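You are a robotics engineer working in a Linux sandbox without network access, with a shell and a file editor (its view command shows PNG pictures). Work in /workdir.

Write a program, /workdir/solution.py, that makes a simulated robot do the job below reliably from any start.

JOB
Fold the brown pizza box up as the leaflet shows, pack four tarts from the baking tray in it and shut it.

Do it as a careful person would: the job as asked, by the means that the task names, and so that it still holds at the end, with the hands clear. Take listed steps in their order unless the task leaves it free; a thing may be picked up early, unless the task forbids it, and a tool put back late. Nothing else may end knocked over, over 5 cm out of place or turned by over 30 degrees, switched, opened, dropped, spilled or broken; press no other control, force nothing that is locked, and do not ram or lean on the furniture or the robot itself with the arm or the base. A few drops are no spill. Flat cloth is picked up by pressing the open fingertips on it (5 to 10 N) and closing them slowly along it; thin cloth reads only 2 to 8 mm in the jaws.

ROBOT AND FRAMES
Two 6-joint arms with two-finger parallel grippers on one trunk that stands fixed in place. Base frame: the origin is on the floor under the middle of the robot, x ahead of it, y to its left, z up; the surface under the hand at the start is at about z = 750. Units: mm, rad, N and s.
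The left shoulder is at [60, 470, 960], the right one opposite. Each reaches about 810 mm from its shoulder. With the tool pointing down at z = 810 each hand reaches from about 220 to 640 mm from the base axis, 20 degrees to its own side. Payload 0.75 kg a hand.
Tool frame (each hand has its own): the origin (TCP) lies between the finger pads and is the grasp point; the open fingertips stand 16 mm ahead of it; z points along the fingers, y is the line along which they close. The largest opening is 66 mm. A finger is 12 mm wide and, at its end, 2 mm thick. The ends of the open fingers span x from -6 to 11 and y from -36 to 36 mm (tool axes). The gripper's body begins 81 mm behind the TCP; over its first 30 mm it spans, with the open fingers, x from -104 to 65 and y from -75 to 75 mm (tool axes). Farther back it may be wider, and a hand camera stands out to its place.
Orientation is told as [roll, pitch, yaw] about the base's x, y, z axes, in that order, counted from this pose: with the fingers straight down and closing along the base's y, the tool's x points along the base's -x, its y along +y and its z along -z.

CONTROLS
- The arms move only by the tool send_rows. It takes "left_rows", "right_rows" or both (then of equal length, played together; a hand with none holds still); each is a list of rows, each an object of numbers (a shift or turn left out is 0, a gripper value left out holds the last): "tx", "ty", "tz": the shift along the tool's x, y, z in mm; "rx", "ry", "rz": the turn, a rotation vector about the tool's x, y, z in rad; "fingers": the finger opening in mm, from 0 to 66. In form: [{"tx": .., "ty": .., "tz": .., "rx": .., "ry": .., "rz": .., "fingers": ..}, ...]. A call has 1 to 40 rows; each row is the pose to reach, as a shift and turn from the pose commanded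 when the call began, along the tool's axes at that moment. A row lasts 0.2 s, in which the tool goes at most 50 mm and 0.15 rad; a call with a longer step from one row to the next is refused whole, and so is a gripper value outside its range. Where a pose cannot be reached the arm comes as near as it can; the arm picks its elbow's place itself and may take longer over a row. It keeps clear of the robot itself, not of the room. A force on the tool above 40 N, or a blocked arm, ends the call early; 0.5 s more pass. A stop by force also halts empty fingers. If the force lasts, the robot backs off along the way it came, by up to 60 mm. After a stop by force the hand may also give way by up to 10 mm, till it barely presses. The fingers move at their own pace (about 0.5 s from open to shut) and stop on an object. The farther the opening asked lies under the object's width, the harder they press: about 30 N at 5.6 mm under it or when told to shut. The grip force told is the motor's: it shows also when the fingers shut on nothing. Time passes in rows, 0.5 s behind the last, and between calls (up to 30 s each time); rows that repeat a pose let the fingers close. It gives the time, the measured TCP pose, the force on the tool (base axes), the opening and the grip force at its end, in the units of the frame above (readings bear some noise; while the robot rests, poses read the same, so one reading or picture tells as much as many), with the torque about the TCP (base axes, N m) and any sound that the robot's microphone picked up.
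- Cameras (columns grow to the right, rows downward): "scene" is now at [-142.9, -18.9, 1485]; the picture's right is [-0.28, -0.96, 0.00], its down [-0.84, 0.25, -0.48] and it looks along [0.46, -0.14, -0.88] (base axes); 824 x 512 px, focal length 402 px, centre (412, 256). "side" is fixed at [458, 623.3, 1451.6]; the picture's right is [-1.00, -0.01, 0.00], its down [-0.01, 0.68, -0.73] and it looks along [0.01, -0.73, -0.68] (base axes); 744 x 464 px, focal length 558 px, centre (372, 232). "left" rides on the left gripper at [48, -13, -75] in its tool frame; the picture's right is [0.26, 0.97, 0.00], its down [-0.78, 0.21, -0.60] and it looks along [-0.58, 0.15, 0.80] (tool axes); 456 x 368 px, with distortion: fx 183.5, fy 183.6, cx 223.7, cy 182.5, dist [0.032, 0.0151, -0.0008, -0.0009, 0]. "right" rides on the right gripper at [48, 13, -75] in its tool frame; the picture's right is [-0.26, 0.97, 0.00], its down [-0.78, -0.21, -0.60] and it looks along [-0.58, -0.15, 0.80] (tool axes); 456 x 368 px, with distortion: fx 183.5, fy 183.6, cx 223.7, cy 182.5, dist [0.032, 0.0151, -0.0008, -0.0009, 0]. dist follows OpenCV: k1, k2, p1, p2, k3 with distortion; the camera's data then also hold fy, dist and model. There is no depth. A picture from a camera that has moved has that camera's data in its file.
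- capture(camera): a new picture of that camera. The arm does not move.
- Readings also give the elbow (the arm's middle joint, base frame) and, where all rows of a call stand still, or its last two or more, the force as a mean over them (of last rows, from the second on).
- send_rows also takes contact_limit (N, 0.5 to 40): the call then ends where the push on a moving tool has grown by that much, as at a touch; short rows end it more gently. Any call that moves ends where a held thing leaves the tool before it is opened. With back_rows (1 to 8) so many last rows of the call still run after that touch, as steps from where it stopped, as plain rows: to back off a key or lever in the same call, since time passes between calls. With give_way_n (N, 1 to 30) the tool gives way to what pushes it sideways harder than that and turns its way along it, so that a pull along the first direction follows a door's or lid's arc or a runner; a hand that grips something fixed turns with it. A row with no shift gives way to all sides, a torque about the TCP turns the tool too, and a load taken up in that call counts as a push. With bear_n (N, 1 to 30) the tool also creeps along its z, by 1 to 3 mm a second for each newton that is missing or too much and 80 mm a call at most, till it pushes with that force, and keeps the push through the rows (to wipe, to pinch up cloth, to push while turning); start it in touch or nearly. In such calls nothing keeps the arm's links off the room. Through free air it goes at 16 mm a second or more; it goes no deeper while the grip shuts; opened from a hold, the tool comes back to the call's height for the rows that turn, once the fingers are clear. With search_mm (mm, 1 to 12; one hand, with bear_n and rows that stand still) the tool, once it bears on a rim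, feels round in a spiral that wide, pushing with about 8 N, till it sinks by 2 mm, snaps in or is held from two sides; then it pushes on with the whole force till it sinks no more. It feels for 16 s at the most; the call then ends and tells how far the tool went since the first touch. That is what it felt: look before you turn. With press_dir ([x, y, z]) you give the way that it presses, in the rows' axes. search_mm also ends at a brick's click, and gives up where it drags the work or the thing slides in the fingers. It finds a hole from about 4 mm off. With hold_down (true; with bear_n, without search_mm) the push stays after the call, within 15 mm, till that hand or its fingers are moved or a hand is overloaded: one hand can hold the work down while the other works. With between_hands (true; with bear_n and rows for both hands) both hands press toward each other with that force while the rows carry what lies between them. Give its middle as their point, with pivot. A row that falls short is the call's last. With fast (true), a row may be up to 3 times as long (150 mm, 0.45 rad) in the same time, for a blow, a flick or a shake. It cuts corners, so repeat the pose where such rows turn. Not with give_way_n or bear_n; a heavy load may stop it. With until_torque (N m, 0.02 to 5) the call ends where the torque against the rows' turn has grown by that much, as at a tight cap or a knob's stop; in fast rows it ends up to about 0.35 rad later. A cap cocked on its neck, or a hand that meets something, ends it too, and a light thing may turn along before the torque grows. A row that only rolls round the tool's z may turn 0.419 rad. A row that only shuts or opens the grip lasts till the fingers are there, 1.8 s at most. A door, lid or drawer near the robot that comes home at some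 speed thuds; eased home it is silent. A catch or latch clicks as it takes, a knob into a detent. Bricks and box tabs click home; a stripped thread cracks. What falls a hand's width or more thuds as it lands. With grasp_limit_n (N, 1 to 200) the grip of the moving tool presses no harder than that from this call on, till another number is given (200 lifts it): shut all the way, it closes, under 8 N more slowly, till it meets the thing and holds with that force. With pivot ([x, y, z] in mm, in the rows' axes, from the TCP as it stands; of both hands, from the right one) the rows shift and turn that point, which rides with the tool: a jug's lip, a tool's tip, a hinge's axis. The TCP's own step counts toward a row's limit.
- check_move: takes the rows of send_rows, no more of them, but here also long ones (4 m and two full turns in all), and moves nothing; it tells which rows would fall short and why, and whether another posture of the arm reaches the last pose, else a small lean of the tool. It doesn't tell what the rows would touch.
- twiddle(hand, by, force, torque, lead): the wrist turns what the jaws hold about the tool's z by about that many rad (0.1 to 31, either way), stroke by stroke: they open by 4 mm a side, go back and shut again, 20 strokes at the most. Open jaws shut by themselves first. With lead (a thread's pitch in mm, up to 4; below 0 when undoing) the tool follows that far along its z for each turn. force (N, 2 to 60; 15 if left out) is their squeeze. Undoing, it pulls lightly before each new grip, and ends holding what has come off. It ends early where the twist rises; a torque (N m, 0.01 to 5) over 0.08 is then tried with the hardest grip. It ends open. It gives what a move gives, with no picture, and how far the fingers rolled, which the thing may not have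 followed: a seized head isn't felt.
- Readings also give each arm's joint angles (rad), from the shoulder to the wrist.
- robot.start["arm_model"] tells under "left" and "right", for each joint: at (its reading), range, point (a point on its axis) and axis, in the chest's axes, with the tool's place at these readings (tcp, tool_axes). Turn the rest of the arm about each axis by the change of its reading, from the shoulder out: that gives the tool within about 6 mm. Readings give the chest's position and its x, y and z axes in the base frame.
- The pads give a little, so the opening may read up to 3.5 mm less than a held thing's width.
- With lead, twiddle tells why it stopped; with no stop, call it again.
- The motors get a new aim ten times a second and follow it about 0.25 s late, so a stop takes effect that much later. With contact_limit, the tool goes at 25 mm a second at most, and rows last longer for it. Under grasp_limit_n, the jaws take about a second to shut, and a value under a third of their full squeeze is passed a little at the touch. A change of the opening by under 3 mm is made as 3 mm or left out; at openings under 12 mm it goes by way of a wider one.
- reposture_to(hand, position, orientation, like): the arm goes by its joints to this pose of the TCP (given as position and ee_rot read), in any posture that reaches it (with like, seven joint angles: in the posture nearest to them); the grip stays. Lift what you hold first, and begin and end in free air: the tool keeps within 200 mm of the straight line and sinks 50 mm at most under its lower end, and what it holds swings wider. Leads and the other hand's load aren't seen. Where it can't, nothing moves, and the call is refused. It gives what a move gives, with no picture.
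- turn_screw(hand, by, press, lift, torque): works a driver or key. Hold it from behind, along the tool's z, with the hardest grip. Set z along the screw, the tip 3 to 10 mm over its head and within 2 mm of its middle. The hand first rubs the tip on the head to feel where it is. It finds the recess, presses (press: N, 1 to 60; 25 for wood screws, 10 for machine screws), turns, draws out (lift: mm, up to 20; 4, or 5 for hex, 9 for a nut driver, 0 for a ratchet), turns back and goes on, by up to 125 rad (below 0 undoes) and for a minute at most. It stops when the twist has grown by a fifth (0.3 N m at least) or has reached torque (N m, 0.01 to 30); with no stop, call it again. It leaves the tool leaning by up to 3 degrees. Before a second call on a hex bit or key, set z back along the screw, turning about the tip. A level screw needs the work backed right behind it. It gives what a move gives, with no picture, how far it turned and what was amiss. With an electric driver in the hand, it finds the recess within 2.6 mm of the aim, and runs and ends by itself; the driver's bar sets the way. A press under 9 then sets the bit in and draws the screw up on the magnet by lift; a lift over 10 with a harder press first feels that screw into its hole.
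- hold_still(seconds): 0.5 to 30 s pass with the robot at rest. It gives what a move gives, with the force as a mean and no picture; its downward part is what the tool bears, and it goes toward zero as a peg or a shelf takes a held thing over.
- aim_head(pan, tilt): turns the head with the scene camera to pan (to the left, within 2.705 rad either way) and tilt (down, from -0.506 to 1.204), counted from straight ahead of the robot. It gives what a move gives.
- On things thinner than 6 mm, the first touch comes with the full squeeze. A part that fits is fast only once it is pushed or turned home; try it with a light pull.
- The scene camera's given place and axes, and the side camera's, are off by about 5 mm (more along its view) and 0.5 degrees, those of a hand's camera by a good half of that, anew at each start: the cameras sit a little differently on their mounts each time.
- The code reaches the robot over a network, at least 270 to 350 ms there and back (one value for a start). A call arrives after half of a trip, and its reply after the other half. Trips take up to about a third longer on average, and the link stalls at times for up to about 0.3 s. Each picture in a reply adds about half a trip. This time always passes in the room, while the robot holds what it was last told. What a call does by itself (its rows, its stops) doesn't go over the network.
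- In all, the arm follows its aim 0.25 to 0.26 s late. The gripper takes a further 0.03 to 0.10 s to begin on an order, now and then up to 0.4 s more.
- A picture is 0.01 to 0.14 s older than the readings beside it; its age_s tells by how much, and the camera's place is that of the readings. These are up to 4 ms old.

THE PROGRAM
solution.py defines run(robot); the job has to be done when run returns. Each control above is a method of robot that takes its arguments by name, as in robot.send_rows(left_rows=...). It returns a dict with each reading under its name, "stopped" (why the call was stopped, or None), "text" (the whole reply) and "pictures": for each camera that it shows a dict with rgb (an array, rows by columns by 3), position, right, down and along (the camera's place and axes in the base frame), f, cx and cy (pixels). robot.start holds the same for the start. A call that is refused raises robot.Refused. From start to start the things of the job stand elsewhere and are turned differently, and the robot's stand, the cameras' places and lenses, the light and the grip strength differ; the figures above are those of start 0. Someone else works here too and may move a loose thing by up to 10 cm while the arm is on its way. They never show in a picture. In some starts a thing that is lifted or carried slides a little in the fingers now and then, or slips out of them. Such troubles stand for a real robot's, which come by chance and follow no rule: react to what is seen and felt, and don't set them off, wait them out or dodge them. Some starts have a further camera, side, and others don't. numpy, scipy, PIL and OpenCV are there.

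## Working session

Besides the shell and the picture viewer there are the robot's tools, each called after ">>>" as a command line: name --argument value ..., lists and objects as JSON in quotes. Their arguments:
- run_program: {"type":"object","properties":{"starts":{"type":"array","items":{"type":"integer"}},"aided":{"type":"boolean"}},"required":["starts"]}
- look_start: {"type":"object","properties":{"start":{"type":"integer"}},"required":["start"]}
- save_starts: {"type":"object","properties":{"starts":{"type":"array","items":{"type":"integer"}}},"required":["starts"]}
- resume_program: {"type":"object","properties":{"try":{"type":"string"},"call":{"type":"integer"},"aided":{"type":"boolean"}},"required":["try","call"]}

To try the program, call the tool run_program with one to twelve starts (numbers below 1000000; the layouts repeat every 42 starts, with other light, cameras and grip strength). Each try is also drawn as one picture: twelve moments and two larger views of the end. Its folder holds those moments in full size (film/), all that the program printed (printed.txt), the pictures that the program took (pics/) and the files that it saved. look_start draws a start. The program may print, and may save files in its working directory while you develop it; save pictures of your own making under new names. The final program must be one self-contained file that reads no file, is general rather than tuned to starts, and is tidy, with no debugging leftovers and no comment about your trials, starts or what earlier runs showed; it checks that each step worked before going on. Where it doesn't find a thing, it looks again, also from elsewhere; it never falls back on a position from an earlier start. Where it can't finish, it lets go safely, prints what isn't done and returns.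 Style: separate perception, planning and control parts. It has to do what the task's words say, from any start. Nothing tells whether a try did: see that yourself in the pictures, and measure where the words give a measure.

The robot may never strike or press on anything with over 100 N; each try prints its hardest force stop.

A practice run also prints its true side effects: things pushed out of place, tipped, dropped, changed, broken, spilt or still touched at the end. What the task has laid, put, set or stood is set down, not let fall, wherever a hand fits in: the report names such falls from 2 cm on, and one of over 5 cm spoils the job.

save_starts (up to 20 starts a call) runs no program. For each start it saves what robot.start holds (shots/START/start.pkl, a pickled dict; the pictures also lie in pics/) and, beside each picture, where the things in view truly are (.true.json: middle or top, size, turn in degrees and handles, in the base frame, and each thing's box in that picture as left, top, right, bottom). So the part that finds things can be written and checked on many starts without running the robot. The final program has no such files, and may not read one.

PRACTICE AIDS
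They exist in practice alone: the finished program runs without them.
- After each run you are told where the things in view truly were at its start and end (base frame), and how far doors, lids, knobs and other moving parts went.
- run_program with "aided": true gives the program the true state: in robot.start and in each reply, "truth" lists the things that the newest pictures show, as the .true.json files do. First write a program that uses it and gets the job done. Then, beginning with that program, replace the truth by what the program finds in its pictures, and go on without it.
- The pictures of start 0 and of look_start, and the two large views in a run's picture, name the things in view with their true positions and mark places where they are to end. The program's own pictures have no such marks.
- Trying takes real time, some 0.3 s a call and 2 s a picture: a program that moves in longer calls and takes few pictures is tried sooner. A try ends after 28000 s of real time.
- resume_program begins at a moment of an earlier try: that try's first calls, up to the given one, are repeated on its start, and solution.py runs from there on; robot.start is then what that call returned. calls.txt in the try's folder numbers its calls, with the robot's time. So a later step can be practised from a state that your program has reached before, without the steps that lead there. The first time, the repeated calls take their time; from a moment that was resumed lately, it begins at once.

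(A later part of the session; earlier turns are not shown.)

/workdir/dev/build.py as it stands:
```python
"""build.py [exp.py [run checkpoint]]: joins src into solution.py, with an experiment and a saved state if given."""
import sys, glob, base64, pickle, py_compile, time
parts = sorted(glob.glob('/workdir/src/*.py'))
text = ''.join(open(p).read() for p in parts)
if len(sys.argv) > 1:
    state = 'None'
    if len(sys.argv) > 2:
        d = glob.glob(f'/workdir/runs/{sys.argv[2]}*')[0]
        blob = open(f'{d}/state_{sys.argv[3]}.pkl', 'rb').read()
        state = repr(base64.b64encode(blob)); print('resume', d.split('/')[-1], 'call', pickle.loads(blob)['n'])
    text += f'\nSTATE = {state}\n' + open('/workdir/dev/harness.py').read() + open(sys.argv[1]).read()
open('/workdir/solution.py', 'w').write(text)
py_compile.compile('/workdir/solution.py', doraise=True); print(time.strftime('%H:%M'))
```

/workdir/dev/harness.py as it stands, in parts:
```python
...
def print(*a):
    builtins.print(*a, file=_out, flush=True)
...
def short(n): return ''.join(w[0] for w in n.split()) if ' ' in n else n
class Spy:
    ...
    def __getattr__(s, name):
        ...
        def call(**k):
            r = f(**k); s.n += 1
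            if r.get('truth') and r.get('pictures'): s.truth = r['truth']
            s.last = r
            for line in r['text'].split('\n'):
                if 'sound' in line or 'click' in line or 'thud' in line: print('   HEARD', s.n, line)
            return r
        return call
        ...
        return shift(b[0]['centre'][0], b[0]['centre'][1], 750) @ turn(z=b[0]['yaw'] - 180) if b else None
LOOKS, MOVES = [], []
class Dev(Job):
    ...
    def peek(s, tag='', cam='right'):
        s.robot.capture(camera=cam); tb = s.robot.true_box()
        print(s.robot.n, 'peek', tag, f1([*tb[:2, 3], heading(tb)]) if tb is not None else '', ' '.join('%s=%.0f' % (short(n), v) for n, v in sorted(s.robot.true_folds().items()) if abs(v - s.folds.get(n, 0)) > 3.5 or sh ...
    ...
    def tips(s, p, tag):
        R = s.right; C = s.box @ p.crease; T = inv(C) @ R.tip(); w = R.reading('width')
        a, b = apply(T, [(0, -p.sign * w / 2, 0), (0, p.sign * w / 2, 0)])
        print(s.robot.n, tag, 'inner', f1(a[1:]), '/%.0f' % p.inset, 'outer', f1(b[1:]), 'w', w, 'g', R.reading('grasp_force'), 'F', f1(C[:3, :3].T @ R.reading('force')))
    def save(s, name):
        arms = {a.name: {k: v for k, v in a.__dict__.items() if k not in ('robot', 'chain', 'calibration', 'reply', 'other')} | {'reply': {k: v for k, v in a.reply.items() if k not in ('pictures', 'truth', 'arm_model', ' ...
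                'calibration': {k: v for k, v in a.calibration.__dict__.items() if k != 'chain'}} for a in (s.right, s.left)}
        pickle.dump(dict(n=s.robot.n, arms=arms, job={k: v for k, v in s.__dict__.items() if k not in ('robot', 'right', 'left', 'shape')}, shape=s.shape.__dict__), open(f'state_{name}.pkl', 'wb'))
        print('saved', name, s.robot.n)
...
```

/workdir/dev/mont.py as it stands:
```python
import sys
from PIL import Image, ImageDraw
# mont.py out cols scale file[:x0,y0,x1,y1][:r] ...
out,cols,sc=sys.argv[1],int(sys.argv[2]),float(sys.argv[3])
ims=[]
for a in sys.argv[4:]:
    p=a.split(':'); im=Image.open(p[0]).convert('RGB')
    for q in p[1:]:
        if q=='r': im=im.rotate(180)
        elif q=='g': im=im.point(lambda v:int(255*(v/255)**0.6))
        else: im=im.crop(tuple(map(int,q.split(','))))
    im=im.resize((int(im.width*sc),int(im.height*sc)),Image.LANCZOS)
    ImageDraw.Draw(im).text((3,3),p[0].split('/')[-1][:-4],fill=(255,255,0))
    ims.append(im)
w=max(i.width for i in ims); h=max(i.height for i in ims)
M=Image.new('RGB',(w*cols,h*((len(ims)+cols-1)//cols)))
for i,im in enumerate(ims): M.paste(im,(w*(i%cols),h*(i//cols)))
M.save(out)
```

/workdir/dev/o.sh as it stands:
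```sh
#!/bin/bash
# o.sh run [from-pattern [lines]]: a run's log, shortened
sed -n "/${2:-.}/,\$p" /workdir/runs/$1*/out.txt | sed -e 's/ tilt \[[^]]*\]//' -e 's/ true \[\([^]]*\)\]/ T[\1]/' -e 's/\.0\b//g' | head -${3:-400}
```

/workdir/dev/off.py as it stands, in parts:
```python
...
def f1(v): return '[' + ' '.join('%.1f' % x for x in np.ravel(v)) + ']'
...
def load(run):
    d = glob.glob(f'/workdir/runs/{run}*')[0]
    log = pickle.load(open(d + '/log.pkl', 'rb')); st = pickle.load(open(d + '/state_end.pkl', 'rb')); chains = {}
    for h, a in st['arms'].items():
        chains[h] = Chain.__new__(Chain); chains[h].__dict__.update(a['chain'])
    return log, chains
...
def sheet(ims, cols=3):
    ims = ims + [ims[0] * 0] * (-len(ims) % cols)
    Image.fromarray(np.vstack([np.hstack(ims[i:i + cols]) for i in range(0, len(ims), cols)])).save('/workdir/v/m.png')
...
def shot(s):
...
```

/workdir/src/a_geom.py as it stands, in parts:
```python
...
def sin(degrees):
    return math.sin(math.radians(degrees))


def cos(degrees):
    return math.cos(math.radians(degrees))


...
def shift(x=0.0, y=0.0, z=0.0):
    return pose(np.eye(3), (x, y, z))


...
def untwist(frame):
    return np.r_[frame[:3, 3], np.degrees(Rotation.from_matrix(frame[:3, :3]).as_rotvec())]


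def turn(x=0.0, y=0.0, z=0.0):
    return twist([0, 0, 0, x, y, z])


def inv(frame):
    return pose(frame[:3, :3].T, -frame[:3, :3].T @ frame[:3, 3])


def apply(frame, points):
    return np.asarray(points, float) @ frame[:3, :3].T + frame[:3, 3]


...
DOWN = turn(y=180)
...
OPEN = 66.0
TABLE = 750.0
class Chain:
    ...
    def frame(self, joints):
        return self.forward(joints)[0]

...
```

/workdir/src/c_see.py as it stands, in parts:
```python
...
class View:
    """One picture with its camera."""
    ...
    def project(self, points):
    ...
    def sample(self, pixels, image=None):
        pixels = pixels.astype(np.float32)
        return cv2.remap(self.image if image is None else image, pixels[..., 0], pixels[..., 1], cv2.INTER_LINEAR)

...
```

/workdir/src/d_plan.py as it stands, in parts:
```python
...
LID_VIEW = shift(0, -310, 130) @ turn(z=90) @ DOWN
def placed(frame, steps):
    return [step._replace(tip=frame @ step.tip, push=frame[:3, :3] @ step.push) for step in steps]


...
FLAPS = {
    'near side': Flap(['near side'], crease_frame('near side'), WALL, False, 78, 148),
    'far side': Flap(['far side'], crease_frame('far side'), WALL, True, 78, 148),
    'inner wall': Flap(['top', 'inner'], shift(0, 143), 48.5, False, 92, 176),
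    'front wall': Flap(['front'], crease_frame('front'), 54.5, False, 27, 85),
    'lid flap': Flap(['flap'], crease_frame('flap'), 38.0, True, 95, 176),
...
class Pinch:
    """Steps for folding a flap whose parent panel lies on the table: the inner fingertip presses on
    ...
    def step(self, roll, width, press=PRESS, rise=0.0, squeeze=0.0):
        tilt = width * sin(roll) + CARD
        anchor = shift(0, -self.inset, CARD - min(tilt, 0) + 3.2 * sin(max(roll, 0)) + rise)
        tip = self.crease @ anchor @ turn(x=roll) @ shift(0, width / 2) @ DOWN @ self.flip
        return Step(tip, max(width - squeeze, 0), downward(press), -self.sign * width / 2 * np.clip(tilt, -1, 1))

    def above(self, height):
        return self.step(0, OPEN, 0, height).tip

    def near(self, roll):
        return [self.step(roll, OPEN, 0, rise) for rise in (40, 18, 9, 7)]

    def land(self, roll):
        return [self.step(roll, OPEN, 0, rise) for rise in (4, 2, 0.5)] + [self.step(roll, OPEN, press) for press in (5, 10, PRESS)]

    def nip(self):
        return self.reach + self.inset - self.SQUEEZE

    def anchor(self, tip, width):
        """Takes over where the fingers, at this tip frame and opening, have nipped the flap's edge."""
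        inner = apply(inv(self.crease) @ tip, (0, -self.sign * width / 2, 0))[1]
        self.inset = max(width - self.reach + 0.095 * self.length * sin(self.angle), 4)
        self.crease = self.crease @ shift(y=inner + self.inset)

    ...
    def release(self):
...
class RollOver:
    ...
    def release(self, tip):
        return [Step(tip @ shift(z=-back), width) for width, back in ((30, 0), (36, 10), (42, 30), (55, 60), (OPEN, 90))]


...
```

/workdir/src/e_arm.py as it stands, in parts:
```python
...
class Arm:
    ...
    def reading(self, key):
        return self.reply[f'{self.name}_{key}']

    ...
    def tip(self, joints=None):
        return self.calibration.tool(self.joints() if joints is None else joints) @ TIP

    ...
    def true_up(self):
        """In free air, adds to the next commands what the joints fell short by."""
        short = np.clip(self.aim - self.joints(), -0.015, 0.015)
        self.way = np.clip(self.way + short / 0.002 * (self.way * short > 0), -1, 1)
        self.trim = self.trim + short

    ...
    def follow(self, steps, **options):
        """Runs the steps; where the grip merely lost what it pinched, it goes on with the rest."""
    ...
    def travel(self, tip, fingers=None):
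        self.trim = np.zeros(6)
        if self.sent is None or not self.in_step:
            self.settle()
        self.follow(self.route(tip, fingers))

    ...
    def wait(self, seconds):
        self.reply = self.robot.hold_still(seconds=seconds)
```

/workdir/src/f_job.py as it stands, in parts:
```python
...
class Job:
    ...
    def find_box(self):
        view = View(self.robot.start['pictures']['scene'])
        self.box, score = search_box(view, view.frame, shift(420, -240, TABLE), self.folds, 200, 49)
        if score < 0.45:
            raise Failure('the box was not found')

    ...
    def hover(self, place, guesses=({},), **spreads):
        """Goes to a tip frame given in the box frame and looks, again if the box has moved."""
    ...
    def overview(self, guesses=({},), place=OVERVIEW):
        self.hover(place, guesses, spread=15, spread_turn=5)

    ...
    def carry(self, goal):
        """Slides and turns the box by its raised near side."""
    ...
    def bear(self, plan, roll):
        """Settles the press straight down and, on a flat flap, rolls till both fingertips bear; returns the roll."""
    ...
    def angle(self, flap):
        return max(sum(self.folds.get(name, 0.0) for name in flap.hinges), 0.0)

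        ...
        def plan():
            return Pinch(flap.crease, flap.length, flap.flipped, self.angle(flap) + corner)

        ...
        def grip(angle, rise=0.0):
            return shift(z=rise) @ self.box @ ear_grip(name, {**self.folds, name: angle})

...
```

```bash
cd /workdir && dev/o.sh 036 | cut -c1-140
```

```text
410 look 158/7 box [391.9 -212.2 751.4 -0.8] T[385 -204 -1] inner=102(?) ffe=84(90)
414 bear -1.8 inner [-24.1 0.9] /21 outer [41.5 -2.1] w 65.7 g 0 F [0.2 0.3 14.4]
415 nip -1.8 inner [-23.1 0.9] /21 outer [40.1 -1.9] w 63.3 g 11.1 F [0 3.1 12.7]
416 swept 73 inner [-23.8 1.4] /24 outer [23.1 25.7] w 52.8 g 0.1 F [-0.4 2.6 9.5]
417 peek  [383 -203 -1] ffe=90 fw=14
421 look 204/5 box [393.1 -211.5 749.6 -1.4] T[384 -204 -1] top=76(?) inner=107(?) ffe=84(90) fw=8(14)
424 bear -0.5 inner [-23.8 1.1] /22 outer [41.6 0.1] w 65.4 g 0.1 F [0.2 0.1 16.3]
425 nip -0.5 inner [-23.6 1.4] /22 outer [38.8 0.3] w 62.4 g 11.3 F [-1.4 0.2 15.9]
426 swept 91 inner [-26 1.9] /25 outer [16 23.2] w 47.1 g 2.3 F [-1.1 3.5 4.7]
427 peek  [379 -202 -3] ffe=90 fw=41
431 look 307/14 box [386.6 -211.9 750.5 -3.8] T[378 -202 -3] top=72(?) fw=29(22)
433 look 157/9 box [387.1 -210.4 750 -3.7] T[378 -202 -3] inner=115(?) ffe=84(90)
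436 bear -0.5 inner [-25.7 1.1] /23 outer [39.7 0.2] w 65.4 g 0 F [0.8 2.1 18.5]
437 nip -0.5 inner [-25.1 1.2] /23 outer [35.2 0] w 60.3 g 10.6 F [0.9 2.5 17.2]
438 swept 170 inner [-30.6 1.6] /25 outer [-21.6 6.4] w 10.2 g 0.2 F [1 -2.8 11.5]
439 peek  [386 -198 -12] ffe=90
444 look 320/10 box [392.4 -208.6 749.9 -12.6] T[386 -198 -12] fw=30(24)
446 look 302/16 box [392 -207.8 750.5 -12.7] T[386 -198 -12] 
448 look 181/8 box [393.5 -206.8 749.6 -12.7] T[386 -198 -12] ffe=84(90)
451 bear -0.5 inner [-25.1 1.4] /24 outer [40.9 0.9] w 66 g 0.1 F [-0.5 1 15.9]
452 nip -0.5 inner [-24.5 1.1] /24 outer [35.4 0.1] w 60 g 10.7 F [-1 -1.7 17.5]
453 swept 170 inner [-29.2 1.6] /25 outer [-17.8 7.7] w 12.9 g 0.1 F [2.1 -0 13.6]
454 peek  [378 -194 -17] ffe=90
459 look 294/13 box [384 -203.8 750.4 -17.5] T[378 -194 -17] fw=36(26)
461 look 155/9 box [385 -202.4 749.7 -17.6] T[378 -194 -17] inner=121(?) ffe=84(90)
463 bear -0.5 inner [-24.9 1.2] /24 outer [41.1 0.9] w 66 g 0.5 F [-1.2 0.1 13.6]
464 nip -0.5 inner [-20.7 1.4] /24 outer [34.2 1] w 54.9 g 6.9 F [-0.4 -1.4 12.7]
465 swept 170 inner [-27.3 1.9] /21 outer [-20.3 6] w 8.1 g 0.1 F [0.9 -0.5 7.7]
466 peek  [364 -191 -20] ffe=90 fw=30
471 look 281/12 box [369.2 -200.2 750.3 -20.5] T[363 -191 -20] fw=33(30)
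473 look 155/12 box [370.3 -199.4 749.9 -20.6] T[363 -191 -20] inner=125(?) ffe=84(90)
476 bear -0.5 inner [-26.9 1.4] /26 outer [38.2 0.9] w 65.1 g 0 F [-0 3.3 13.6]
477 nip -0.5 inner [-26.7 1.3] /26 outer [32.4 0.4] w 59.1 g 10.5 F [-0.1 0.9 20.9]
478 swept 170 inner [-33.8 6.5] /28 outer [-9.8 18.9] w 27 g 11 F [0.9 3.7 10.9]
479 peek  [335 -181 -22] ffe=90 fw=62
484 look 250/22 box [339.2 -191.7 750.3 -21.5] T[332 -182 -22] fw=46(34)
FAILURE the far wing does not stay up
saved far_wing 484
486 look 43/1 box [337.7 -188.4 750.4 -21.8] T[332 -182 -22] 
500 bear -3 inner [-22.2 39.2] /22 outer [43.7 35.7] w 66 g 0.2 F [-0.5 -0.1 1.9]
501 nip -3 inner [-15.8 38.7] /22 outer [38.1 35.9] w 54 g 0.1 F [-0.9 -0.5 -0.8]
502 swept 64 inner [-10.3 23.3] /16 outer [18.5 52.6] w 41.1 g 0.1 F [1.1 1.5 0.5]
503 peek  [332 -182 -22] 
507 look 43/1 box [338.1 -188.3 750.5 -21.8] T[332 -182 -22] 
521 bear -3 inner [-21.6 39.7] /22 outer [44.3 36.3] w 66 g 0.1 F [-0.6 -0.7 0.2]
522 nip -3 inner [-14.8 39.2] /22 outer [37.3 36.5] w 52.2 g 0 F [-1.4 -0.1 0.3]
523 swept 62 inner [-5.7 24.7] /14 outer [21.4 52.7] w 39 g 0.1 F [0.6 1.3 0.4]
524 peek  [332 -182 -22] 
528 look 44/1 box [337.4 -187.8 750.4 -21.8] T[332 -182 -22] 
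542 bear -3 inner [-22.6 42.5] /22 outer [43.3 39.2] w 66 g 0 F [0.8 -0.6 0.9]
543 nip -3 inner [-16.8 42.3] /22 outer [37.1 39.3] w 54 g 0.1 F [-0.4 -0.6 0.9]
544 swept 64 inner [-8.3 27.4] /16 outer [20.4 57.2] w 41.4 g 0 F [1.1 0.9 0.8]
545 peek  [332 -182 -22] 
549 look 43/1 box [336.5 -187.9 750.4 -21.7] T[332 -182 -22] 
563 bear -3 inner [-22.2 40.8] /22 outer [43.7 37.3] w 66 g 0 F [-0.8 -0.9 1.3]
564 nip -3 inner [-16.2 40.4] /22 outer [37.7 37.5] w 54 g 0.1 F [-1.1 -0.5 -0.3]
565 swept 64 inner [-8.1 25.6] /16 outer [20.4 55.2] w 41.1 g 0.1 F [1.2 1.9 0.2]
566 peek  [332 -182 -22] 
570 look 44/0 box [336.2 -187.6 750.3 -21.7] T[332 -182 -22] 
584 bear -3 inner [-21.4 38.9] /22 outer [44.5 35.4] w 66 g 0 F [0.1 0.5 1]
585 nip -3 inner [-15.3 38.4] /22 outer [38.6 35.5] w 54 g 0 F [-1.1 -0.3 -0.2]
586 swept 64 inner [-9.7 22.5] /16 outer [19.1 51.9] w 41.1 g 0.1 F [0.4 -0 1.3]
587 peek  [332 -182 -22] 
591 look 44/0 box [337.4 -187.7 750.4 -21.8] T[332 -182 -22] 
605 bear -3 inner [-21.1 41.4] /22 outer [44.5 38.1] w 65.7 g 0 F [1 -0.1 0.8]
606 nip -3 inner [-14.4 40.9] /22 outer [38 38.2] w 52.5 g 0.1 F [0.9 0.1 -0.5]
607 swept 62 inner [-7.1 25.9] /15 outer [20.5 54.2] w 39.6 g 0 F [1.4 1.8 0.9]
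608 peek  [332 -182 -22] 
FAILURE the lid flap does not stay up
saved lid_flap 609
612 look 89/5 box [337.8 -190.3 749.7 -21.9] T[332 -182 -22] 
614 look 92/2 box [337.7 -189.9 749.6 -21.8] T[332 -182 -22] 
616 look 91/3 box [337.8 -190.1 749.8 -21.7] T[332 -182 -22] 
630 bear -3 inner [-62.7 90.5] /21 outer [-19.7 83.1] w 65.7 g 0 F [0.4 -0.4 -0.7]
631 nip -3 inner [-58.8 89.5] /21 outer [-23 83.5] w 54.6 g 0.1 F [-0.6 -0.4 0.2]
632 swept 63 inner [-42.5 57.6] /16 outer [-22.9 86.7] w 41.7 g 0.1 F [1.1 1.8 0.7]
633 peek  [332 -182 -22] 
637 look 310/11 box [338.3 -190.8 749.9 -22] T[332 -182 -22] 
639 look 271/15 box [337.7 -190.5 749.7 -21.9] T[332 -182 -22] inner=129(?)
641 look 306/13 box [337.8 -190.5 750 -21.9] T[332 -182 -22] 
655 bear -3 inner [-46.2 87.4] /21 outer [16.5 91.5] w 65.7 g 0.1 F [0 -0.6 0.7]
656 nip -3 inner [-39.3 87.6] /21 outer [10.3 90.9] w 51.9 g 0 F [0.9 -1.1 -0.1]
657 swept 60 inner [-24.2 52.2] /13 outer [-2.2 83.6] w 39 g 0 F [-1 2.1 -0.4]
658 peek  [332 -182 -22] 
662 look 199/8 box [339.5 -190.9 750.2 -21.9] T[332 -182 -22] nfe=84(90)
676 bear -1.8 inner [-24.7 77.1] /21 outer [41.1 81.5] w 66 g 0.1 F [2.9 -1.2 3.1]
677 nip -1.8 inner [-15.9 77.5] /21 outer [37.3 81.5] w 53.4 g 1 F [1.9 2 4.8]
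   STOP stopped in row 2 (right hand): the arm was blocked (hand on the robot's body); the command [1.4, 0.4, 1.6]
FAILURE the right arm was stopped in row 2 (right hand): the arm was blocked (hand on the robot's body); the commanded pose is now the measu
saved near_wing 679
saved end 679
real 240 s
```

```bash
cd /workdir && cat > dev/x2.py <<'EOF'
def stroke_a(j, name, nip, press, parts, gap=5):
    flap = FLAPS[name]; arm = j.right
    Pinch.GAP = gap
    mk = lambda: Pinch(flap.crease, flap.length, flap.flipped, j.angle(flap))
    j.hover(mk().above(70)); plan = mk(); roll = -3.0 if plan.angle < 10 else -0.5
    arm.follow(placed(j.box, plan.near(roll))); arm.true_up()
    arm.follow(placed(j.box, plan.land(roll)), grasp_limit_n=nip)
    roll = j.bear(plan, roll); j.tips(plan, 'bear %.1f' % roll); j.peek(short(name))
    arm.grip([OPEN - 4, plan.nip() - 8]); j.tips(plan, 'nip'); j.peek(short(name))
    plan.anchor(inv(j.box) @ arm.tip(), arm.reading('width'))
    depth = plan.length * sin(plan.angle)
    def stuck(now):
        rise = min(depth + plan.inset * sin(now), plan.length)
        return math.sqrt(plan.length ** 2 - rise ** 2) + plan.inset * cos(now) - 0.095 * depth
    for rolls in np.array_split(np.linspace(roll + 2, 46, 12), parts):
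        arm.follow([plan.step(r, stuck(r), press, squeeze=16) for r in rolls] and placed(j.box, [plan.step(r, stuck(r), press, squeeze=16) for r in rolls]))
        j.tips(plan, 'roll %.0f/%.0f' % (rolls[-1], stuck(rolls[-1]))); j.peek(short(name))
    arm.wait(3); j.tips(plan, 'held'); j.peek(short(name))
    plan.last = (46, arm.reading('width'))
    arm.follow(placed(j.box, plan.release()))
    j.overview([{flap.hinges[0]: a} for a in (10, 25, 40)], LID_VIEW)
def exp(j):
    j.left.travel(shift(330, 200, 1000) @ DOWN, OPEN)
    stroke_a(j, 'far wing', 6, 18, 4)
    stroke_a(j, 'lid flap', 6, 18, 1)
    j.save('a')
EOF
python3 dev/build.py dev/x2.py 035 front && python3 dev/dry.py 0
```

```text
resume 035_start0 call 407
20:51
sim time 51.20000000000007
```

>>> resume_program --try "035_start0" --call 407 --aided true

```text
start 0: the program ran to its end; ended at 870 s after 35 calls; force stops 1, the hardest at 41 N; side effects: tart box lid is still touched; picture: runs/037_start0/film.png
truly, at the start (base frame, mm): brown pizza box middle [438.0, -149.0, 751.0], turned 156.0 degrees; tart middle [501.0, 224.0, 764.0], turned 87.0 degrees; brown pizza box inside top [438.0, -150.0, 753.0], turned 156.0 degrees; tart middle [564.0, 124.0, 764.0], turned 37.0 degrees; tart middle [583.0, 206.0, 764.0], turned 137.0 degrees; tart middle [482.0, 143.0, 764.0], turned -13.0 degrees; baking tray middle [532.0, 174.0, 754.0], turned -13.0 degrees; brown pizza box right front ear middle [385.0, 3.0, 751.0], turned to -0.0 degrees (shut 90.0, open 0.0); brown pizza box right side middle [337.0, -104.0, 751.0], turned to 0.0 degrees (shut 90.0, open 0.0); red towel middle [416.0, 440.0, 771.0], its own corners [[446.0, 491.0, 751.0], [460.0, 377.0, 751.0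], [414.0, 402.0, 787.0], [389.0, 546.0, 751.0]], 27% lying open; brown pizza box right back ear middle [291.0, -209.0, 751.0], turned to 0.0 degrees (shut 90.0, open 0.0); brown pizza box inner wall middle [508.0, 7.0, 751.0], turned to 0.0 degrees (shut 90.0, open 0.0); brown pizza box wall top middle [497.0, -18.0, 751.0], turned to -0.0 degrees (shut 90.0, open 0.0); brown pizza box front wall middle [486.0, -43.0, 751.0], turned to -0.0 degrees (shut 90.0, open 0.0); brown pizza box back wall middle [391.0, -255.0, 751.0], turned to -0.0 degrees (shut 90.0, open 0.0); brown pizza box right lid wing middle [253.0, -317.0, 751.0], turned to 0.0 degrees (shut 90.0, open 0.0)
truly, at the end (base frame, mm): brown pizza box middle [414.0, -200.0, 751.0], turned -178.0 degrees; tart middle [501.0, 224.0, 764.0], turned 87.0 degrees; brown pizza box inside top [414.0, -202.0, 753.0], turned -178.0 degrees; tart middle [564.0, 124.0, 764.0], turned 37.0 degrees; tart middle [583.0, 206.0, 764.0], turned 137.0 degrees; tart middle [482.0, 143.0, 764.0], turned -13.0 degrees; brown pizza box lid flap middle [423.0, -532.0, 752.0], turned to 0.2 degrees (shut 90.0, open 0.0); brown pizza box lid middle [420.0, -426.0, 751.0], turned to -0.0 degrees (shut 90.0, open 0.0); brown pizza box left lid wing middle [521.0, -427.0, 752.0], turned to 0.4 degrees (shut 90.0, open 0.0); brown pizza box right lid wing middle [319.0, -432.0, 752.0], turned to 0.4 degrees (shut 90.0, open 0.0); brown pizza box back wall middle [417.0, -316.0, 751.0], turned to -0.0 degrees (shut 90.0, open 0.0); brown pizza box right back ear middle [356.0, -294.0, 776.0], turned to 82.3 degrees (shut 90.0, open 0.0); brown pizza box left back ear middle [476.0, -290.0, 776.0], turned to 83.9 degrees (shut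 90.0, open 0.0); brown pizza box left side middle [501.0, -198.0, 776.0], turned to 88.8 degrees (shut 90.0, open 0.0); baking tray middle [532.0, 174.0, 754.0], turned -13.0 degrees; brown pizza box right side middle [327.0, -202.0, 776.0], turned to 88.8 degrees (shut 90.0, open 0.0)
truly, parts that move: brown pizza box right front ear turns from 90 (shut) to 0 (open) degrees: -0 at the start, -0 to 89.6 on the way, 89.6 at the end; brown pizza box right side turns from 90 (shut) to 0 (open) degrees: 0 at the start, 0 to 88.9 on the way, 88.8 at the end; brown pizza box right back ear turns from 90 (shut) to 0 (open) degrees: 0 at the start, 0 to 82.3 on the way, 82.3 at the end; brown pizza box inner wall turns from 90 (shut) to 0 (open) degrees: 0 at the start, 0 to 97 on the way, 97 at the end; brown pizza box wall top turns from 90 (shut) to 0 (open) degrees: -0 at the start, -0 to 82 on the way, 82 at the end; brown pizza box front wall turns from 90 (shut) to 0 (open) degrees: -0 at the start, -0 to 89.4 on the way, 89.4 at the end; brown pizza box back wall turns from 90 (shut) to 0 (open) degrees: -0 at the start, -0.2 to -0 on the way, -0 at the end; brown pizza box right lid wing turns from 90 (shut) to 0 (open) degrees: 0 at the start, 0 to 0.4 on the way, 0.4 at the end
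FAILURE the right arm was stopped in row 3 (right hand): the force on the tool passed its limit at 41 N (the readings are from after the stop); the commanded pose is now the measured one
```

```bash
cd /workdir && dev/o.sh 037 | cut -c1-140
```

```text
410 look 161/5 box [393 -212.2 751.3 -0.9] T[385 -204 -1] inner=102(?) ffe=84(90)
414 bear -2.4 inner [-22.6 1] /22 outer [43.3 -1.7] w 66 g 0 F [0.7 -0.9 14.1]
415 peek fw [385 -204 -1] ffe=90 fw=0
416 nip inner [-21.8 0.8] /22 outer [40 -2] w 61.8 g 6.7 F [0.9 -2.5 16.3]
417 peek fw [385 -203 -1] ffe=90 fw=0
418 roll 8/61 inner [-20.3 0.9] /23 outer [28.5 7.5] w 49.2 g 0.7 F [1.7 -4.6 17.3]
419 peek fw [388 -203 -1] ffe=90 fw=0
420 roll 21/59 inner [-18.3 1.5] /23 outer [21.2 15.8] w 42 g 0 F [1.5 2 11.2]
421 peek fw [388 -203 -1] ffe=90 fw=0
422 roll 33/56 inner [-20.5 0.5] /23 outer [13.4 18] w 38.1 g 0.2 F [0.3 2.9 3.8]
423 peek fw [387 -202 -1] ffe=90 fw=0
424 roll 46/51 inner [-21.5 0.6] /23 outer [11.3 17.5] w 36.9 g 0.1 F [0.2 1.7 3.4]
425 peek fw [387 -201 -1] ffe=90 fw=0
426 held inner [-22.6 0.3] /23 outer [12.1 18.2] w 39 g 0.1 F [0.7 2.9 5]
427 peek fw [386 -201 -1] ffe=90 fw=0
430 look 245/12 box [394.6 -210.3 749.6 -0.7] T[387 -201 -1] top=80(?) inner=106(?)
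432 look 244/9 box [395.1 -210.7 749.7 -0.8] T[387 -201 -1] 
434 look 238/15 box [395.3 -210.6 749.5 -0.8] T[387 -201 -1] 
436 look 47/3 box [400.6 -208.4 750 -0.4] T[399 -201 0] 
438 look 48/2 box [406.9 -207.7 750.1 0.1] T[405 -200 0] 
440 look 47/2 box [408 -206.9 750 0.5] T[406 -200 1] 
   STOP stopped in row 3 (right hand): the force on the tool passed its limit at 41 N (the reading [1.7, -0.1, 2.4]
FAILURE the right arm was stopped in row 3 (right hand): the force on the tool passed its limit at 41 N (the readings are from after the sto
saved end 442
real 46 s
```

```bash
cd /workdir && cat > dev/mv.py <<'EOF'
exec(open('/workdir/dev/off.py').read())
log,ch=load(sys.argv[1])
for m in log['moves']:
    if int(sys.argv[2])<=m['n']<=int(sys.argv[3]):
        T=ch[m['arm']].frame(m['joints']); A=ch[m['arm']].frame(m['aim']); print(m['n'],m['arm'],f1(T[:3,3]),'m-sent',f1((T-m['sent'])[:3,3]),'m-aim',f1((T-A)[:3,3]),f1(untwist(T@inv(A))[3:]),m['force'],np.round(m['joints'],2))
EOF
python3 dev/mv.py 037 424 442
```

```text
424 right [455.1 -457.9 774.0] m-sent [15.6 1.3 4.5] m-aim [-2.4 5.7 -17.3] [2.5 21.4 0.3] [1.7, -0.2, 3.4] [ 0.06  0.37  2.27 -1.    0.07 -0.44]
428 right [471.6 -454.2 791.8] m-sent [-7.2 -10.1 -67.8] m-aim [1.5 -7.5 -56.0] [-3.3 -17.5 -1.7] [0.9, 0.4, -0.5] [ 0.07  0.35  2.25 -0.98  0.07 -0.46]
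429 right [372.3 -513.1 819.6] m-sent [-11.4 -3.8 -87.1] m-aim [-10.6 -4.2 -79.3] [-3.7 -17.6 -1.9] [2.7, 0.2, -2.1] [-0.17  0.08  2.43  0.14  0.35 -1.8 ]
431 right [375.6 -511.8 818.6] m-sent [-13.7 -5.2 -83.2] m-aim [-10.2 -4.9 -79.3] [-3.3 -17.1 -2.3] [-1.6, 0.0, 0.4] [-0.16  0.09  2.42  0.14  0.36 -1.79]
433 right [375.7 -512.0 818.3] m-sent [-13.2 -4.5 -85.1] m-aim [-10.0 -4.7 -79.8] [-3.3 -17.0 -2.0] [0.3, 0.1, -0.8] [-0.16  0.1   2.42  0.14  0.36 -1.79]
435 right [394.0 -535.6 769.6] m-sent [3.1 -8.0 -72.5] m-aim [4.2 -10.1 -71.2] [-3.7 -17.2 -1.8] [-12.0, 2.4, 25.6] [-0.22  0.31  2.35  0.24  0.22 -0.38]
437 right [402.0 -534.8 770.1] m-sent [0.6 -11.1 -74.8] m-aim [4.7 -11.4 -71.1] [-3.8 -17.1 -2.6] [-3.7, -0.4, 5.8] [-0.21  0.32  2.32  0.2   0.24 -0.33]
439 right [409.7 -533.1 771.0] m-sent [-0.6 -10.2 -74.1] m-aim [3.5 -10.4 -70.3] [-3.6 -17.0 -2.1] [-2.5, -0.7, -0.1] [-0.21  0.33  2.29  0.19  0.26 -0.32]
```

```bash
cd /workdir && dev/o.sh 021 | grep -E "swept|peek|nip" | cut -c1-110 | head -20; echo; sed -n '/./,$p' runs/020_start0/out.txt | grep -E "swept|peek|nip" | cut -c1-110 | head -20; python3 dev/mv.py 021 87 148 | awk '{print}' | cut -c1-190 | awk 'NR%3==0' | head -14
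```

```text
94 nip -1.8 inner [-12.6 2.1] /12 outer [48.3 -0.3] w 60.9 g 11.3 F [1.7 -1.7 14.9]
95 swept 57 inner [-12.9 2.7] /13 outer [20.8 36.9] w 48 g 0.1 F [2.3 -1.8 20.2]
96 peek  [425 -309 0] fs=7 ns=81
106 nip -1.8 inner [-14.1 2] /12 outer [47.7 -0.5] w 61.8 g 11.5 F [1.7 -0.8 18]
107 swept 66 inner [-13 3.1] /15 outer [19.7 36.2] w 46.5 g 2.5 F [1 3.6 15.9]
108 peek  [409 -310 -1] fs=50 ns=80
118 nip -0.5 inner [-15.4 2] /14 outer [43.4 0.8] w 58.8 g 11.7 F [0.5 0.4 18.9]
119 swept 80 inner [-11.7 3] /15 outer [16.7 32.8] w 41.1 g 0 F [2.3 -1.6 21.3]
120 peek  [394 -311 -2] fs=70 ns=80
129 nip -0.5 inner [-19.2 1.7] /21 outer [35.7 0.7] w 54.9 g 6.3 F [0.7 -2.6 18.9]
130 swept 148 inner [-16.8 2.6] /18 outer [-7.8 10.5] w 12 g 0 F [-0.5 5.2 12.7]
131 peek  [372 -317 -1] fs=113 ns=80
142 swept 148 inner [-41.3 3] /40 outer [-21.6 18.2] w 24.9 g 4.3 F [-0.5 0.7 9.5]
143 peek  [360 -318 -1] fbe=-2 ffe=-2 fs=137 ns=80

21 nip -1.8 inner [-10.5 2.1] /12 outer [48.0 0.3] w 58.5 g 11.4 F [-3.3 1.4 15.3]
22 swept 55 inner [-8.2 3.6] /10 outer [24.7 37.4] w 47.1 g 0.1 F [-6.5 2.0 21.9]
23 peek  [436.0 -210.0 -22.0] 
32 nip -1.8 inner [-10.6 2.0] /12 outer [48.2 0.2] w 58.8 g 10.9 F [-2.6 0.9 15.5]
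33 swept 57 inner [-4.9 4.8] /11 outer [27.2 37.6] w 45.9 g 0.1 F [-3.2 3.8 13.9]
34 peek  [440.0 -209.0 -22.0] ns=20
41 nip -0.5 inner [-12.4 2.3] /15 outer [43.7 1.6] w 56.1 g 9.9 F [-2.7 0.8 16.0]
42 swept 83 inner [-5.9 5.0] /13 outer [23.0 35.0] w 41.7 g 11.3 F [-7.2 5.8 17.0]
43 peek  [447.0 -211.0 -22.0] ns=67
52 nip -0.5 inner [-17.6 2.1] /21 outer [37.3 1.5] w 54.9 g 6.8 F [-2.5 -0.3 14.4]
53 swept 148 inner [-9.5 4.2] /19 outer [-1.3 11.7] w 11.1 g 0.1 F [-5.3 4.4 23.1]
54 peek  [451.0 -210.0 -23.0] ns=121
64 swept 148 inner [-31.3 8.7] /39 outer [-18.2 18.8] w 16.5 g 4.9 F [-0.2 0.6 13.0]
65 peek  [471.0 -216.0 -24.0] ns=133
75 swept 156 inner [-33.0 4.4] /40 outer [-14.5 17.2] w 22.5 g 4.8 F [-1.1 -0.3 13.9]
76 peek  [481.0 -220.0 -25.0] nbe=-5 nfe=-5 ns=137
94 nip -1.8 inner [-5.1 2.0] /12 outer [50.1 0.7] w 55.2 g 8.2 F [-0.1 0.1 10.1]
95 swept 52 inner [7.8 2.3] /7 outer [38.7 36.2] w 45.9 g 0.0 F [-0.5 -1.0 20.2]
96 peek  [437.0 -310.0 2.0] ns=80
105 nip -1.8 inner [-5.2 2.2] /12 outer [50.0 0.8] w 55.2 g 4.1 F [-0.8 0.9 7.4]
91 right [531.2 -309.3 769.6] m-sent [4.0 0.6 8.7] m-aim [-1.8 -1.1 -0.8] [-0.1 0.3 -0.0] [-1.6, -1.8, 15.8] [ 0.3   0.81  1.31  0.09  1.11 -1.3 ]
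94 right [529.5 -309.6 769.3] m-sent [3.2 -2.1 5.9] m-aim [-3.1 -1.2 -0.9] [-0.5 0.5 0.3] [-1.7, -1.7, 14.9] [ 0.3   0.8   1.33  0.07  1.09 -1.29]
99 right [531.7 -309.3 840.4] m-sent [-3.8 -1.9 -7.2] m-aim [-0.1 -1.5 -0.6] [-0.1 -0.2 -0.2] [-4.1, -0.5, 1.0] [ 0.3   0.65  1.34  0.07  1.18 -1.28]
103 right [526.0 -310.2 769.4] m-sent [1.2 1.6 4.0] m-aim [-2.8 -0.4 -0.6] [-0.4 0.7 -0.0] [-3.6, 0.8, 14.4] [ 0.3   0.79  1.34  0.08  1.09 -1.29]
106 right [524.7 -310.2 769.3] m-sent [3.2 -3.5 6.0] m-aim [-3.9 -0.2 -1.0] [-0.3 0.6 0.2] [-0.8, -1.7, 18.0] [ 0.3   0.78  1.36  0.08  1.07 -1.29]
111 right [402.2 -427.3 908.4] m-sent [-0.2 -1.0 -8.8] m-aim [0.5 -1.3 -0.2] [0.3 -0.2 0.2] [3.1, 0.4, -1.1] [ 0.09  0.09  1.98  0.07  1.09 -1.51]
116 right [511.1 -311.0 770.0] m-sent [1.6 2.8 7.0] m-aim [-1.3 1.1 -0.8] [0.0 0.1 0.1] [-2.9, 0.7, 17.6] [ 0.31  0.72  1.47  0.07  0.99 -1.25]
119 right [493.6 -331.2 782.7] m-sent [11.7 -0.8 9.9] m-aim [0.6 -0.4 -3.6] [0.3 -0.4 -0.2] [-1.7, -2.2, 21.3] [ 0.5   0.52  2.19 -2.13  0.52  1.05]
125 right [483.9 -317.0 840.4] m-sent [-4.5 -2.9 -6.6] m-aim [-1.5 0.3 -1.0] [0.0 0.1 -0.1] [-3.6, -0.9, 0.0] [ 0.32  0.51  1.59  0.07  1.07 -1.24]
129 right [483.5 -315.7 769.6] m-sent [-0.0 1.9 5.4] m-aim [-3.8 0.9 -1.3] [-0.2 0.5 0.2] [-2.6, -0.6, 18.9] [ 0.32  0.66  1.61  0.07  0.93 -1.24]
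135 right [366.1 -428.3 909.3] m-sent [-0.7 0.3 -6.5] m-aim [-0.1 0.1 0.6] [0.1 -0.2 0.1] [2.6, 1.3, -0.5] [ 0.09 -0.01  2.12  0.07  1.07 -1.47]
140 right [444.9 -320.9 770.2] m-sent [3.2 1.5 3.7] m-aim [0.5 -1.2 -0.9] [0.1 -0.3 0.1] [-1.1, 0.3, 12.5] [ 0.34  0.56  1.81  0.07  0.82 -1.23]
145 right [436.4 -323.0 832.4] m-sent [-5.8 -0.8 -13.5] m-aim [-3.3 -0.9 -3.5] [-0.7 0.6 0.1] [0.2, 0.6, -1.8] [ 0.4   0.32  1.96 -0.07  0.73 -1.08]
```

```bash
cd /workdir && dev/o.sh 021 | sed -n 1,24p | cut -c1-100 | grep -E "look|peek"; ls runs/021_start0/pics | grep png | head -20 | tr '\n' ' '; grep -n "capture" runs/021_start0/calls.txt | sed -n '20,40p' | tr '\n' ' '
```

```text
89 look 75/0 box [431.9 -317.8 750.5 -0.1] T[425 -310 0] ns=83(81)
96 peek  [425 -309 0] fs=7 ns=81
100 look 72/0 box [428.2 -319.4 750.6 -0] T[421 -311 1] ns=83(81) fs=7(7)
108 peek  [409 -310 -1] fs=50 ns=80
112 look 150/24 box [413.7 -320.8 751.3 -1.3] T[408 -310 -1] ns=82(80) fs=19(23)
114 look 76/1 box [414.6 -318.2 750.4 -1.6] T[408 -310 -1] ns=82(80) fs=20(23)
120 peek  [394 -311 -2] fs=70 ns=80
124 look 141/25 box [394.6 -324.4 750.7 -1.5] T[389 -314 -1] ns=83(80) fs=37(36)
126 look 77/0 box [396 -322.6 750.6 -1.6] T[389 -314 -1] ns=83(80) fs=37(36)
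110_right.png 112_right.png 121_right.png 125_right.png 135_right.png 139_right.png 142_right.png 149_right.png 153_right.png 155_right.png 161_right.png 167_right.png 169_right.png 175_right.png 181_right.png 72:72 141.7 s capture 76:76 148.9 s capture 81:81 161.7 s capture 83:83 164.5 s capture 87:87 173.8 s capture 89:89 176.5 s capture 96:96 191.8 s capture 100:100 197.6 s capture 108:108 214.0 s capture 112:112 220.5 s capture 114:114 223.4 s capture 120:120 237.8 s capture 124:124 244.2 s capture 126:126 247.0 s capture 131:131 257.5 s capture 136:136 270.6 s capture 138:138 273.4 s capture 143:143 282.1 s capture 148:148 295.1 s capture 
```

```bash
cd /workdir && P=runs/021_start0/pics; python3 dev/mont.py v/m.png 3 1.1 $P/121_right.png:g $P/135_right.png:g $P/149_right.png:g $P/161_right.png:g $P/175_right.png:g $P/125_right.png:g
```

```text
(no output)
```

View /workdir/v/m.png

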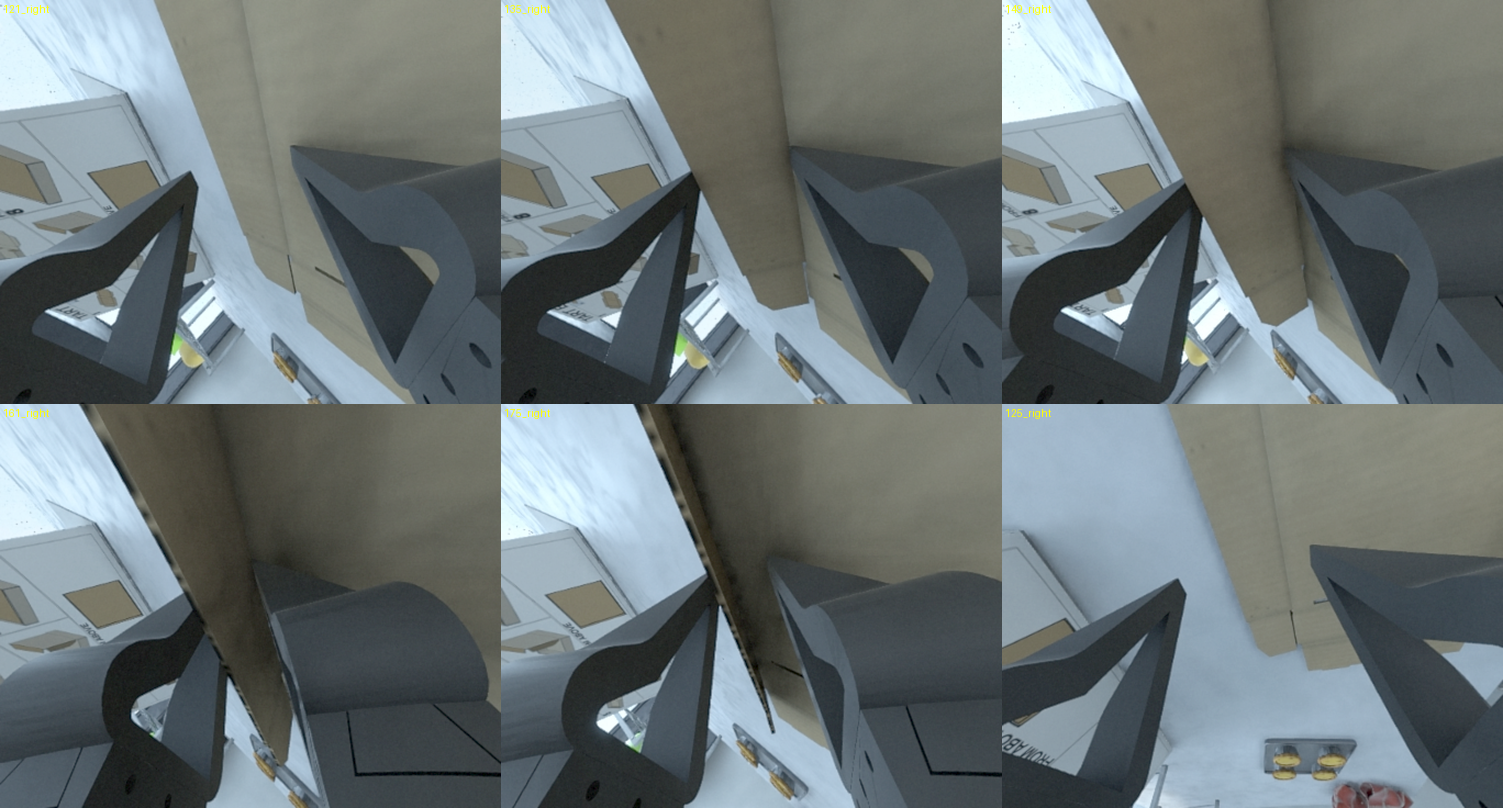

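```bash
cd /workdir && cat > dev/t16.py <<'EOF'
exec(open('/workdir/dev/off.py').read())
ims=[]
for s in range(20):
    st, th, B = shot(s)
    v = View(st['pictures']['scene'])
    k=4.6
    xs = np.arange(820, 150, -k); ys = np.arange(400, -1000, -k)
    P = np.stack(np.broadcast_arrays(xs[:, None], ys[None], 750.), -1)
    im = v.sample(v.project(apply(inv(v.frame), P))).clip(0, 255).astype(np.uint8).copy()
    def px(x, y): return int((400 - y) / k), int((820 - x) / k)
    for x in (300,600): cv2.line(im,px(x,400),px(x,-1000),(255,0,0),1)
    for y in (0,-400,-800): cv2.line(im,px(820,y),px(150,y),(0,120,255),1)
    cv2.putText(im, str(s), (3, 14), 0, .5, (255, 255, 0)); ims.append(im)
sheet(ims,4)
EOF
python3 dev/t16.py
```

```text
(no output)
```

View /workdir/v/m.png

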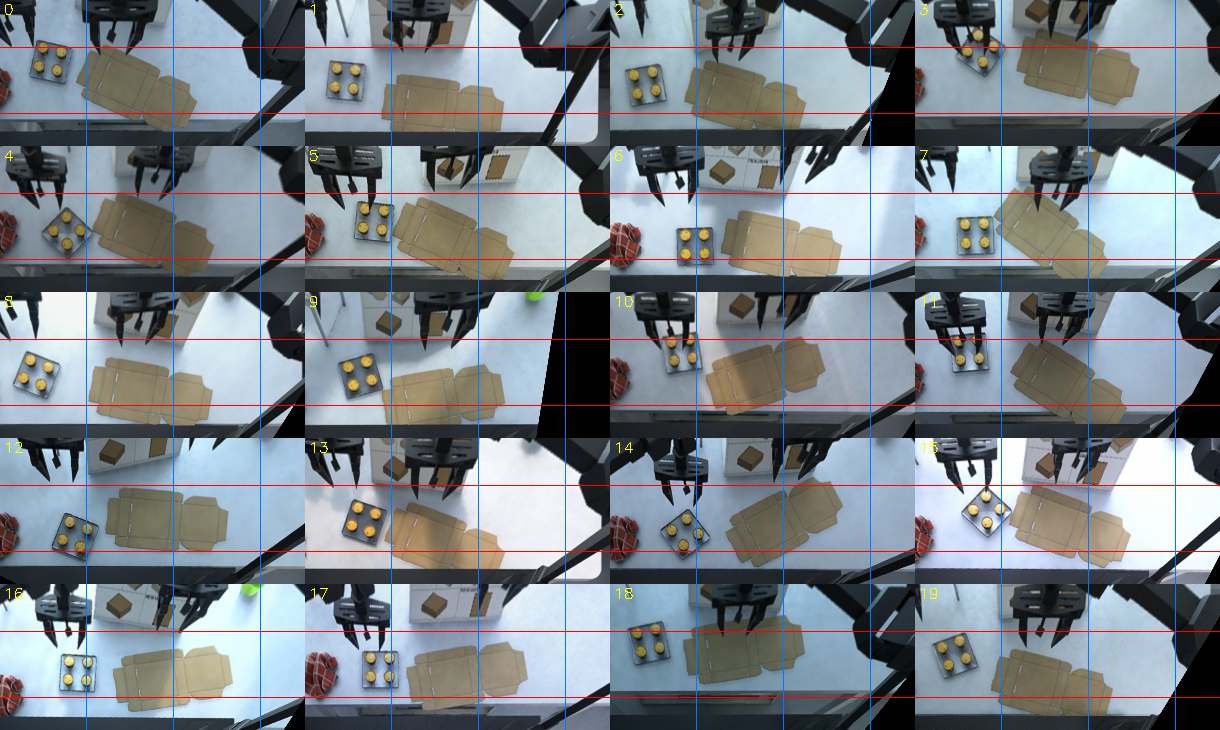

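```bash
cd /workdir && python3 - <<'EOF'
p='dev/harness.py'; s=open(p).read()
s=s.replace("""                if 'sound' in line or 'click' in line or 'thud' in line: print('   HEARD', s.n, line)
""","""                if line.strip() and not line.startswith(('time', 'left_', 'right_', 'chest', 'head', 'stopped in')) and name not in ('capture', 'check_move') and line[:25] not in SEEN:
                    print('   TEXT', s.n, line[:230])
                    if not any(w in line for w in ('heard', 'short')): SEEN.add(line[:25])
""").replace("LOOKS, MOVES = [], []","LOOKS, MOVES, SEEN = [], [], set()")
open(p,'w').write(s)
EOF
cat > dev/x2.py <<'EOF'
def stroke_a(j, name, nip, press, stages, squeeze=10):
    flap = FLAPS[name]; arm = j.right
    mk = lambda: Pinch(flap.crease, flap.length, flap.flipped, j.angle(flap))
    j.hover(mk().above(70)); plan = mk(); roll = -3.0 if plan.angle < 10 else -0.5
    arm.follow(placed(j.box, plan.near(roll))); arm.true_up()
    arm.follow(placed(j.box, plan.land(roll)), grasp_limit_n=nip)
    roll = j.bear(plan, roll); j.tips(plan, 'bear %.1f' % roll); print('load', f1(arm.load()))
    arm.grip([OPEN - 4, plan.nip() - 4]); j.tips(plan, 'nip'); j.peek(short(name))
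    plan.anchor(inv(j.box) @ arm.tip(), arm.reading('width'))
    depth = plan.length * sin(plan.angle)
    def stuck(now):
        rise = min(depth + plan.inset * sin(now), plan.length)
        return math.sqrt(plan.length ** 2 - rise ** 2) + plan.inset * cos(now) - 0.095 * depth
    for rolls in stages:
        arm.follow(placed(j.box, [plan.step(r, stuck(r), press, squeeze=squeeze) for r in rolls]))
        j.tips(plan, 'roll %.0f/%.0f' % (rolls[-1], stuck(rolls[-1]))); j.peek(short(name))
    plan.last = (46, arm.reading('width'))
    arm.follow(placed(j.box, plan.release()))
    j.overview([{flap.hinges[0]: a} for a in (10, 25, 40)], LID_VIEW)
def exp(j):
    j.left.travel(shift(330, 200, 1000) @ DOWN, OPEN)
    j.carry(shift(410, -350, TABLE) @ turn(z=12)); j.save('lidstation')
    stroke_a(j, 'far wing', 13, 20, [(0, 2), (5, 8), (12, 16, 20), (26, 32), (39, 46)])
    stroke_a(j, 'lid flap', 13, 20, [(3, 11, 19, 27), (35, 43, 46)])
    stroke_a(j, 'near wing', 20, 26, [(0, 2), (5, 8), (12, 16, 20), (26, 32), (39, 46)])
    j.save('a')
EOF
python3 dev/build.py dev/x2.py 035 front && python3 dev/dry.py 0
```

```text
resume 035_start0 call 407
20:58
   !! out of reach right [-0.33  0.53  2.01  1.16  0.33 -3.13] 0.005299887477235643
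   !! out of reach right [-0.37  0.53  2.09  1.76  0.36 -3.75] 0.0004132389188798591
   !! out of reach right [-0.4   0.57  2.16  2.14  0.48 -4.15] 0.013286964462622564
   !! out of reach right [-0.41  0.53  2.14  2.16  0.52 -4.18] 0.0016352155602135099
   !! out of reach right [-0.41  0.49  2.14  2.12  0.5  -4.14] 0.0005184693446333837
   !! out of reach right [-0.41  0.47  2.15  2.09  0.49 -4.1 ] 0.00018186450912257275
   !! out of reach right [-0.37  0.45  2.08  1.81  0.4  -3.79] 0.0006086757584524134
   !! out of reach right [-0.35  0.44  2.02  1.41  0.36 -3.38] 0.0024378262364734837
sim time 77.30000000000028
```

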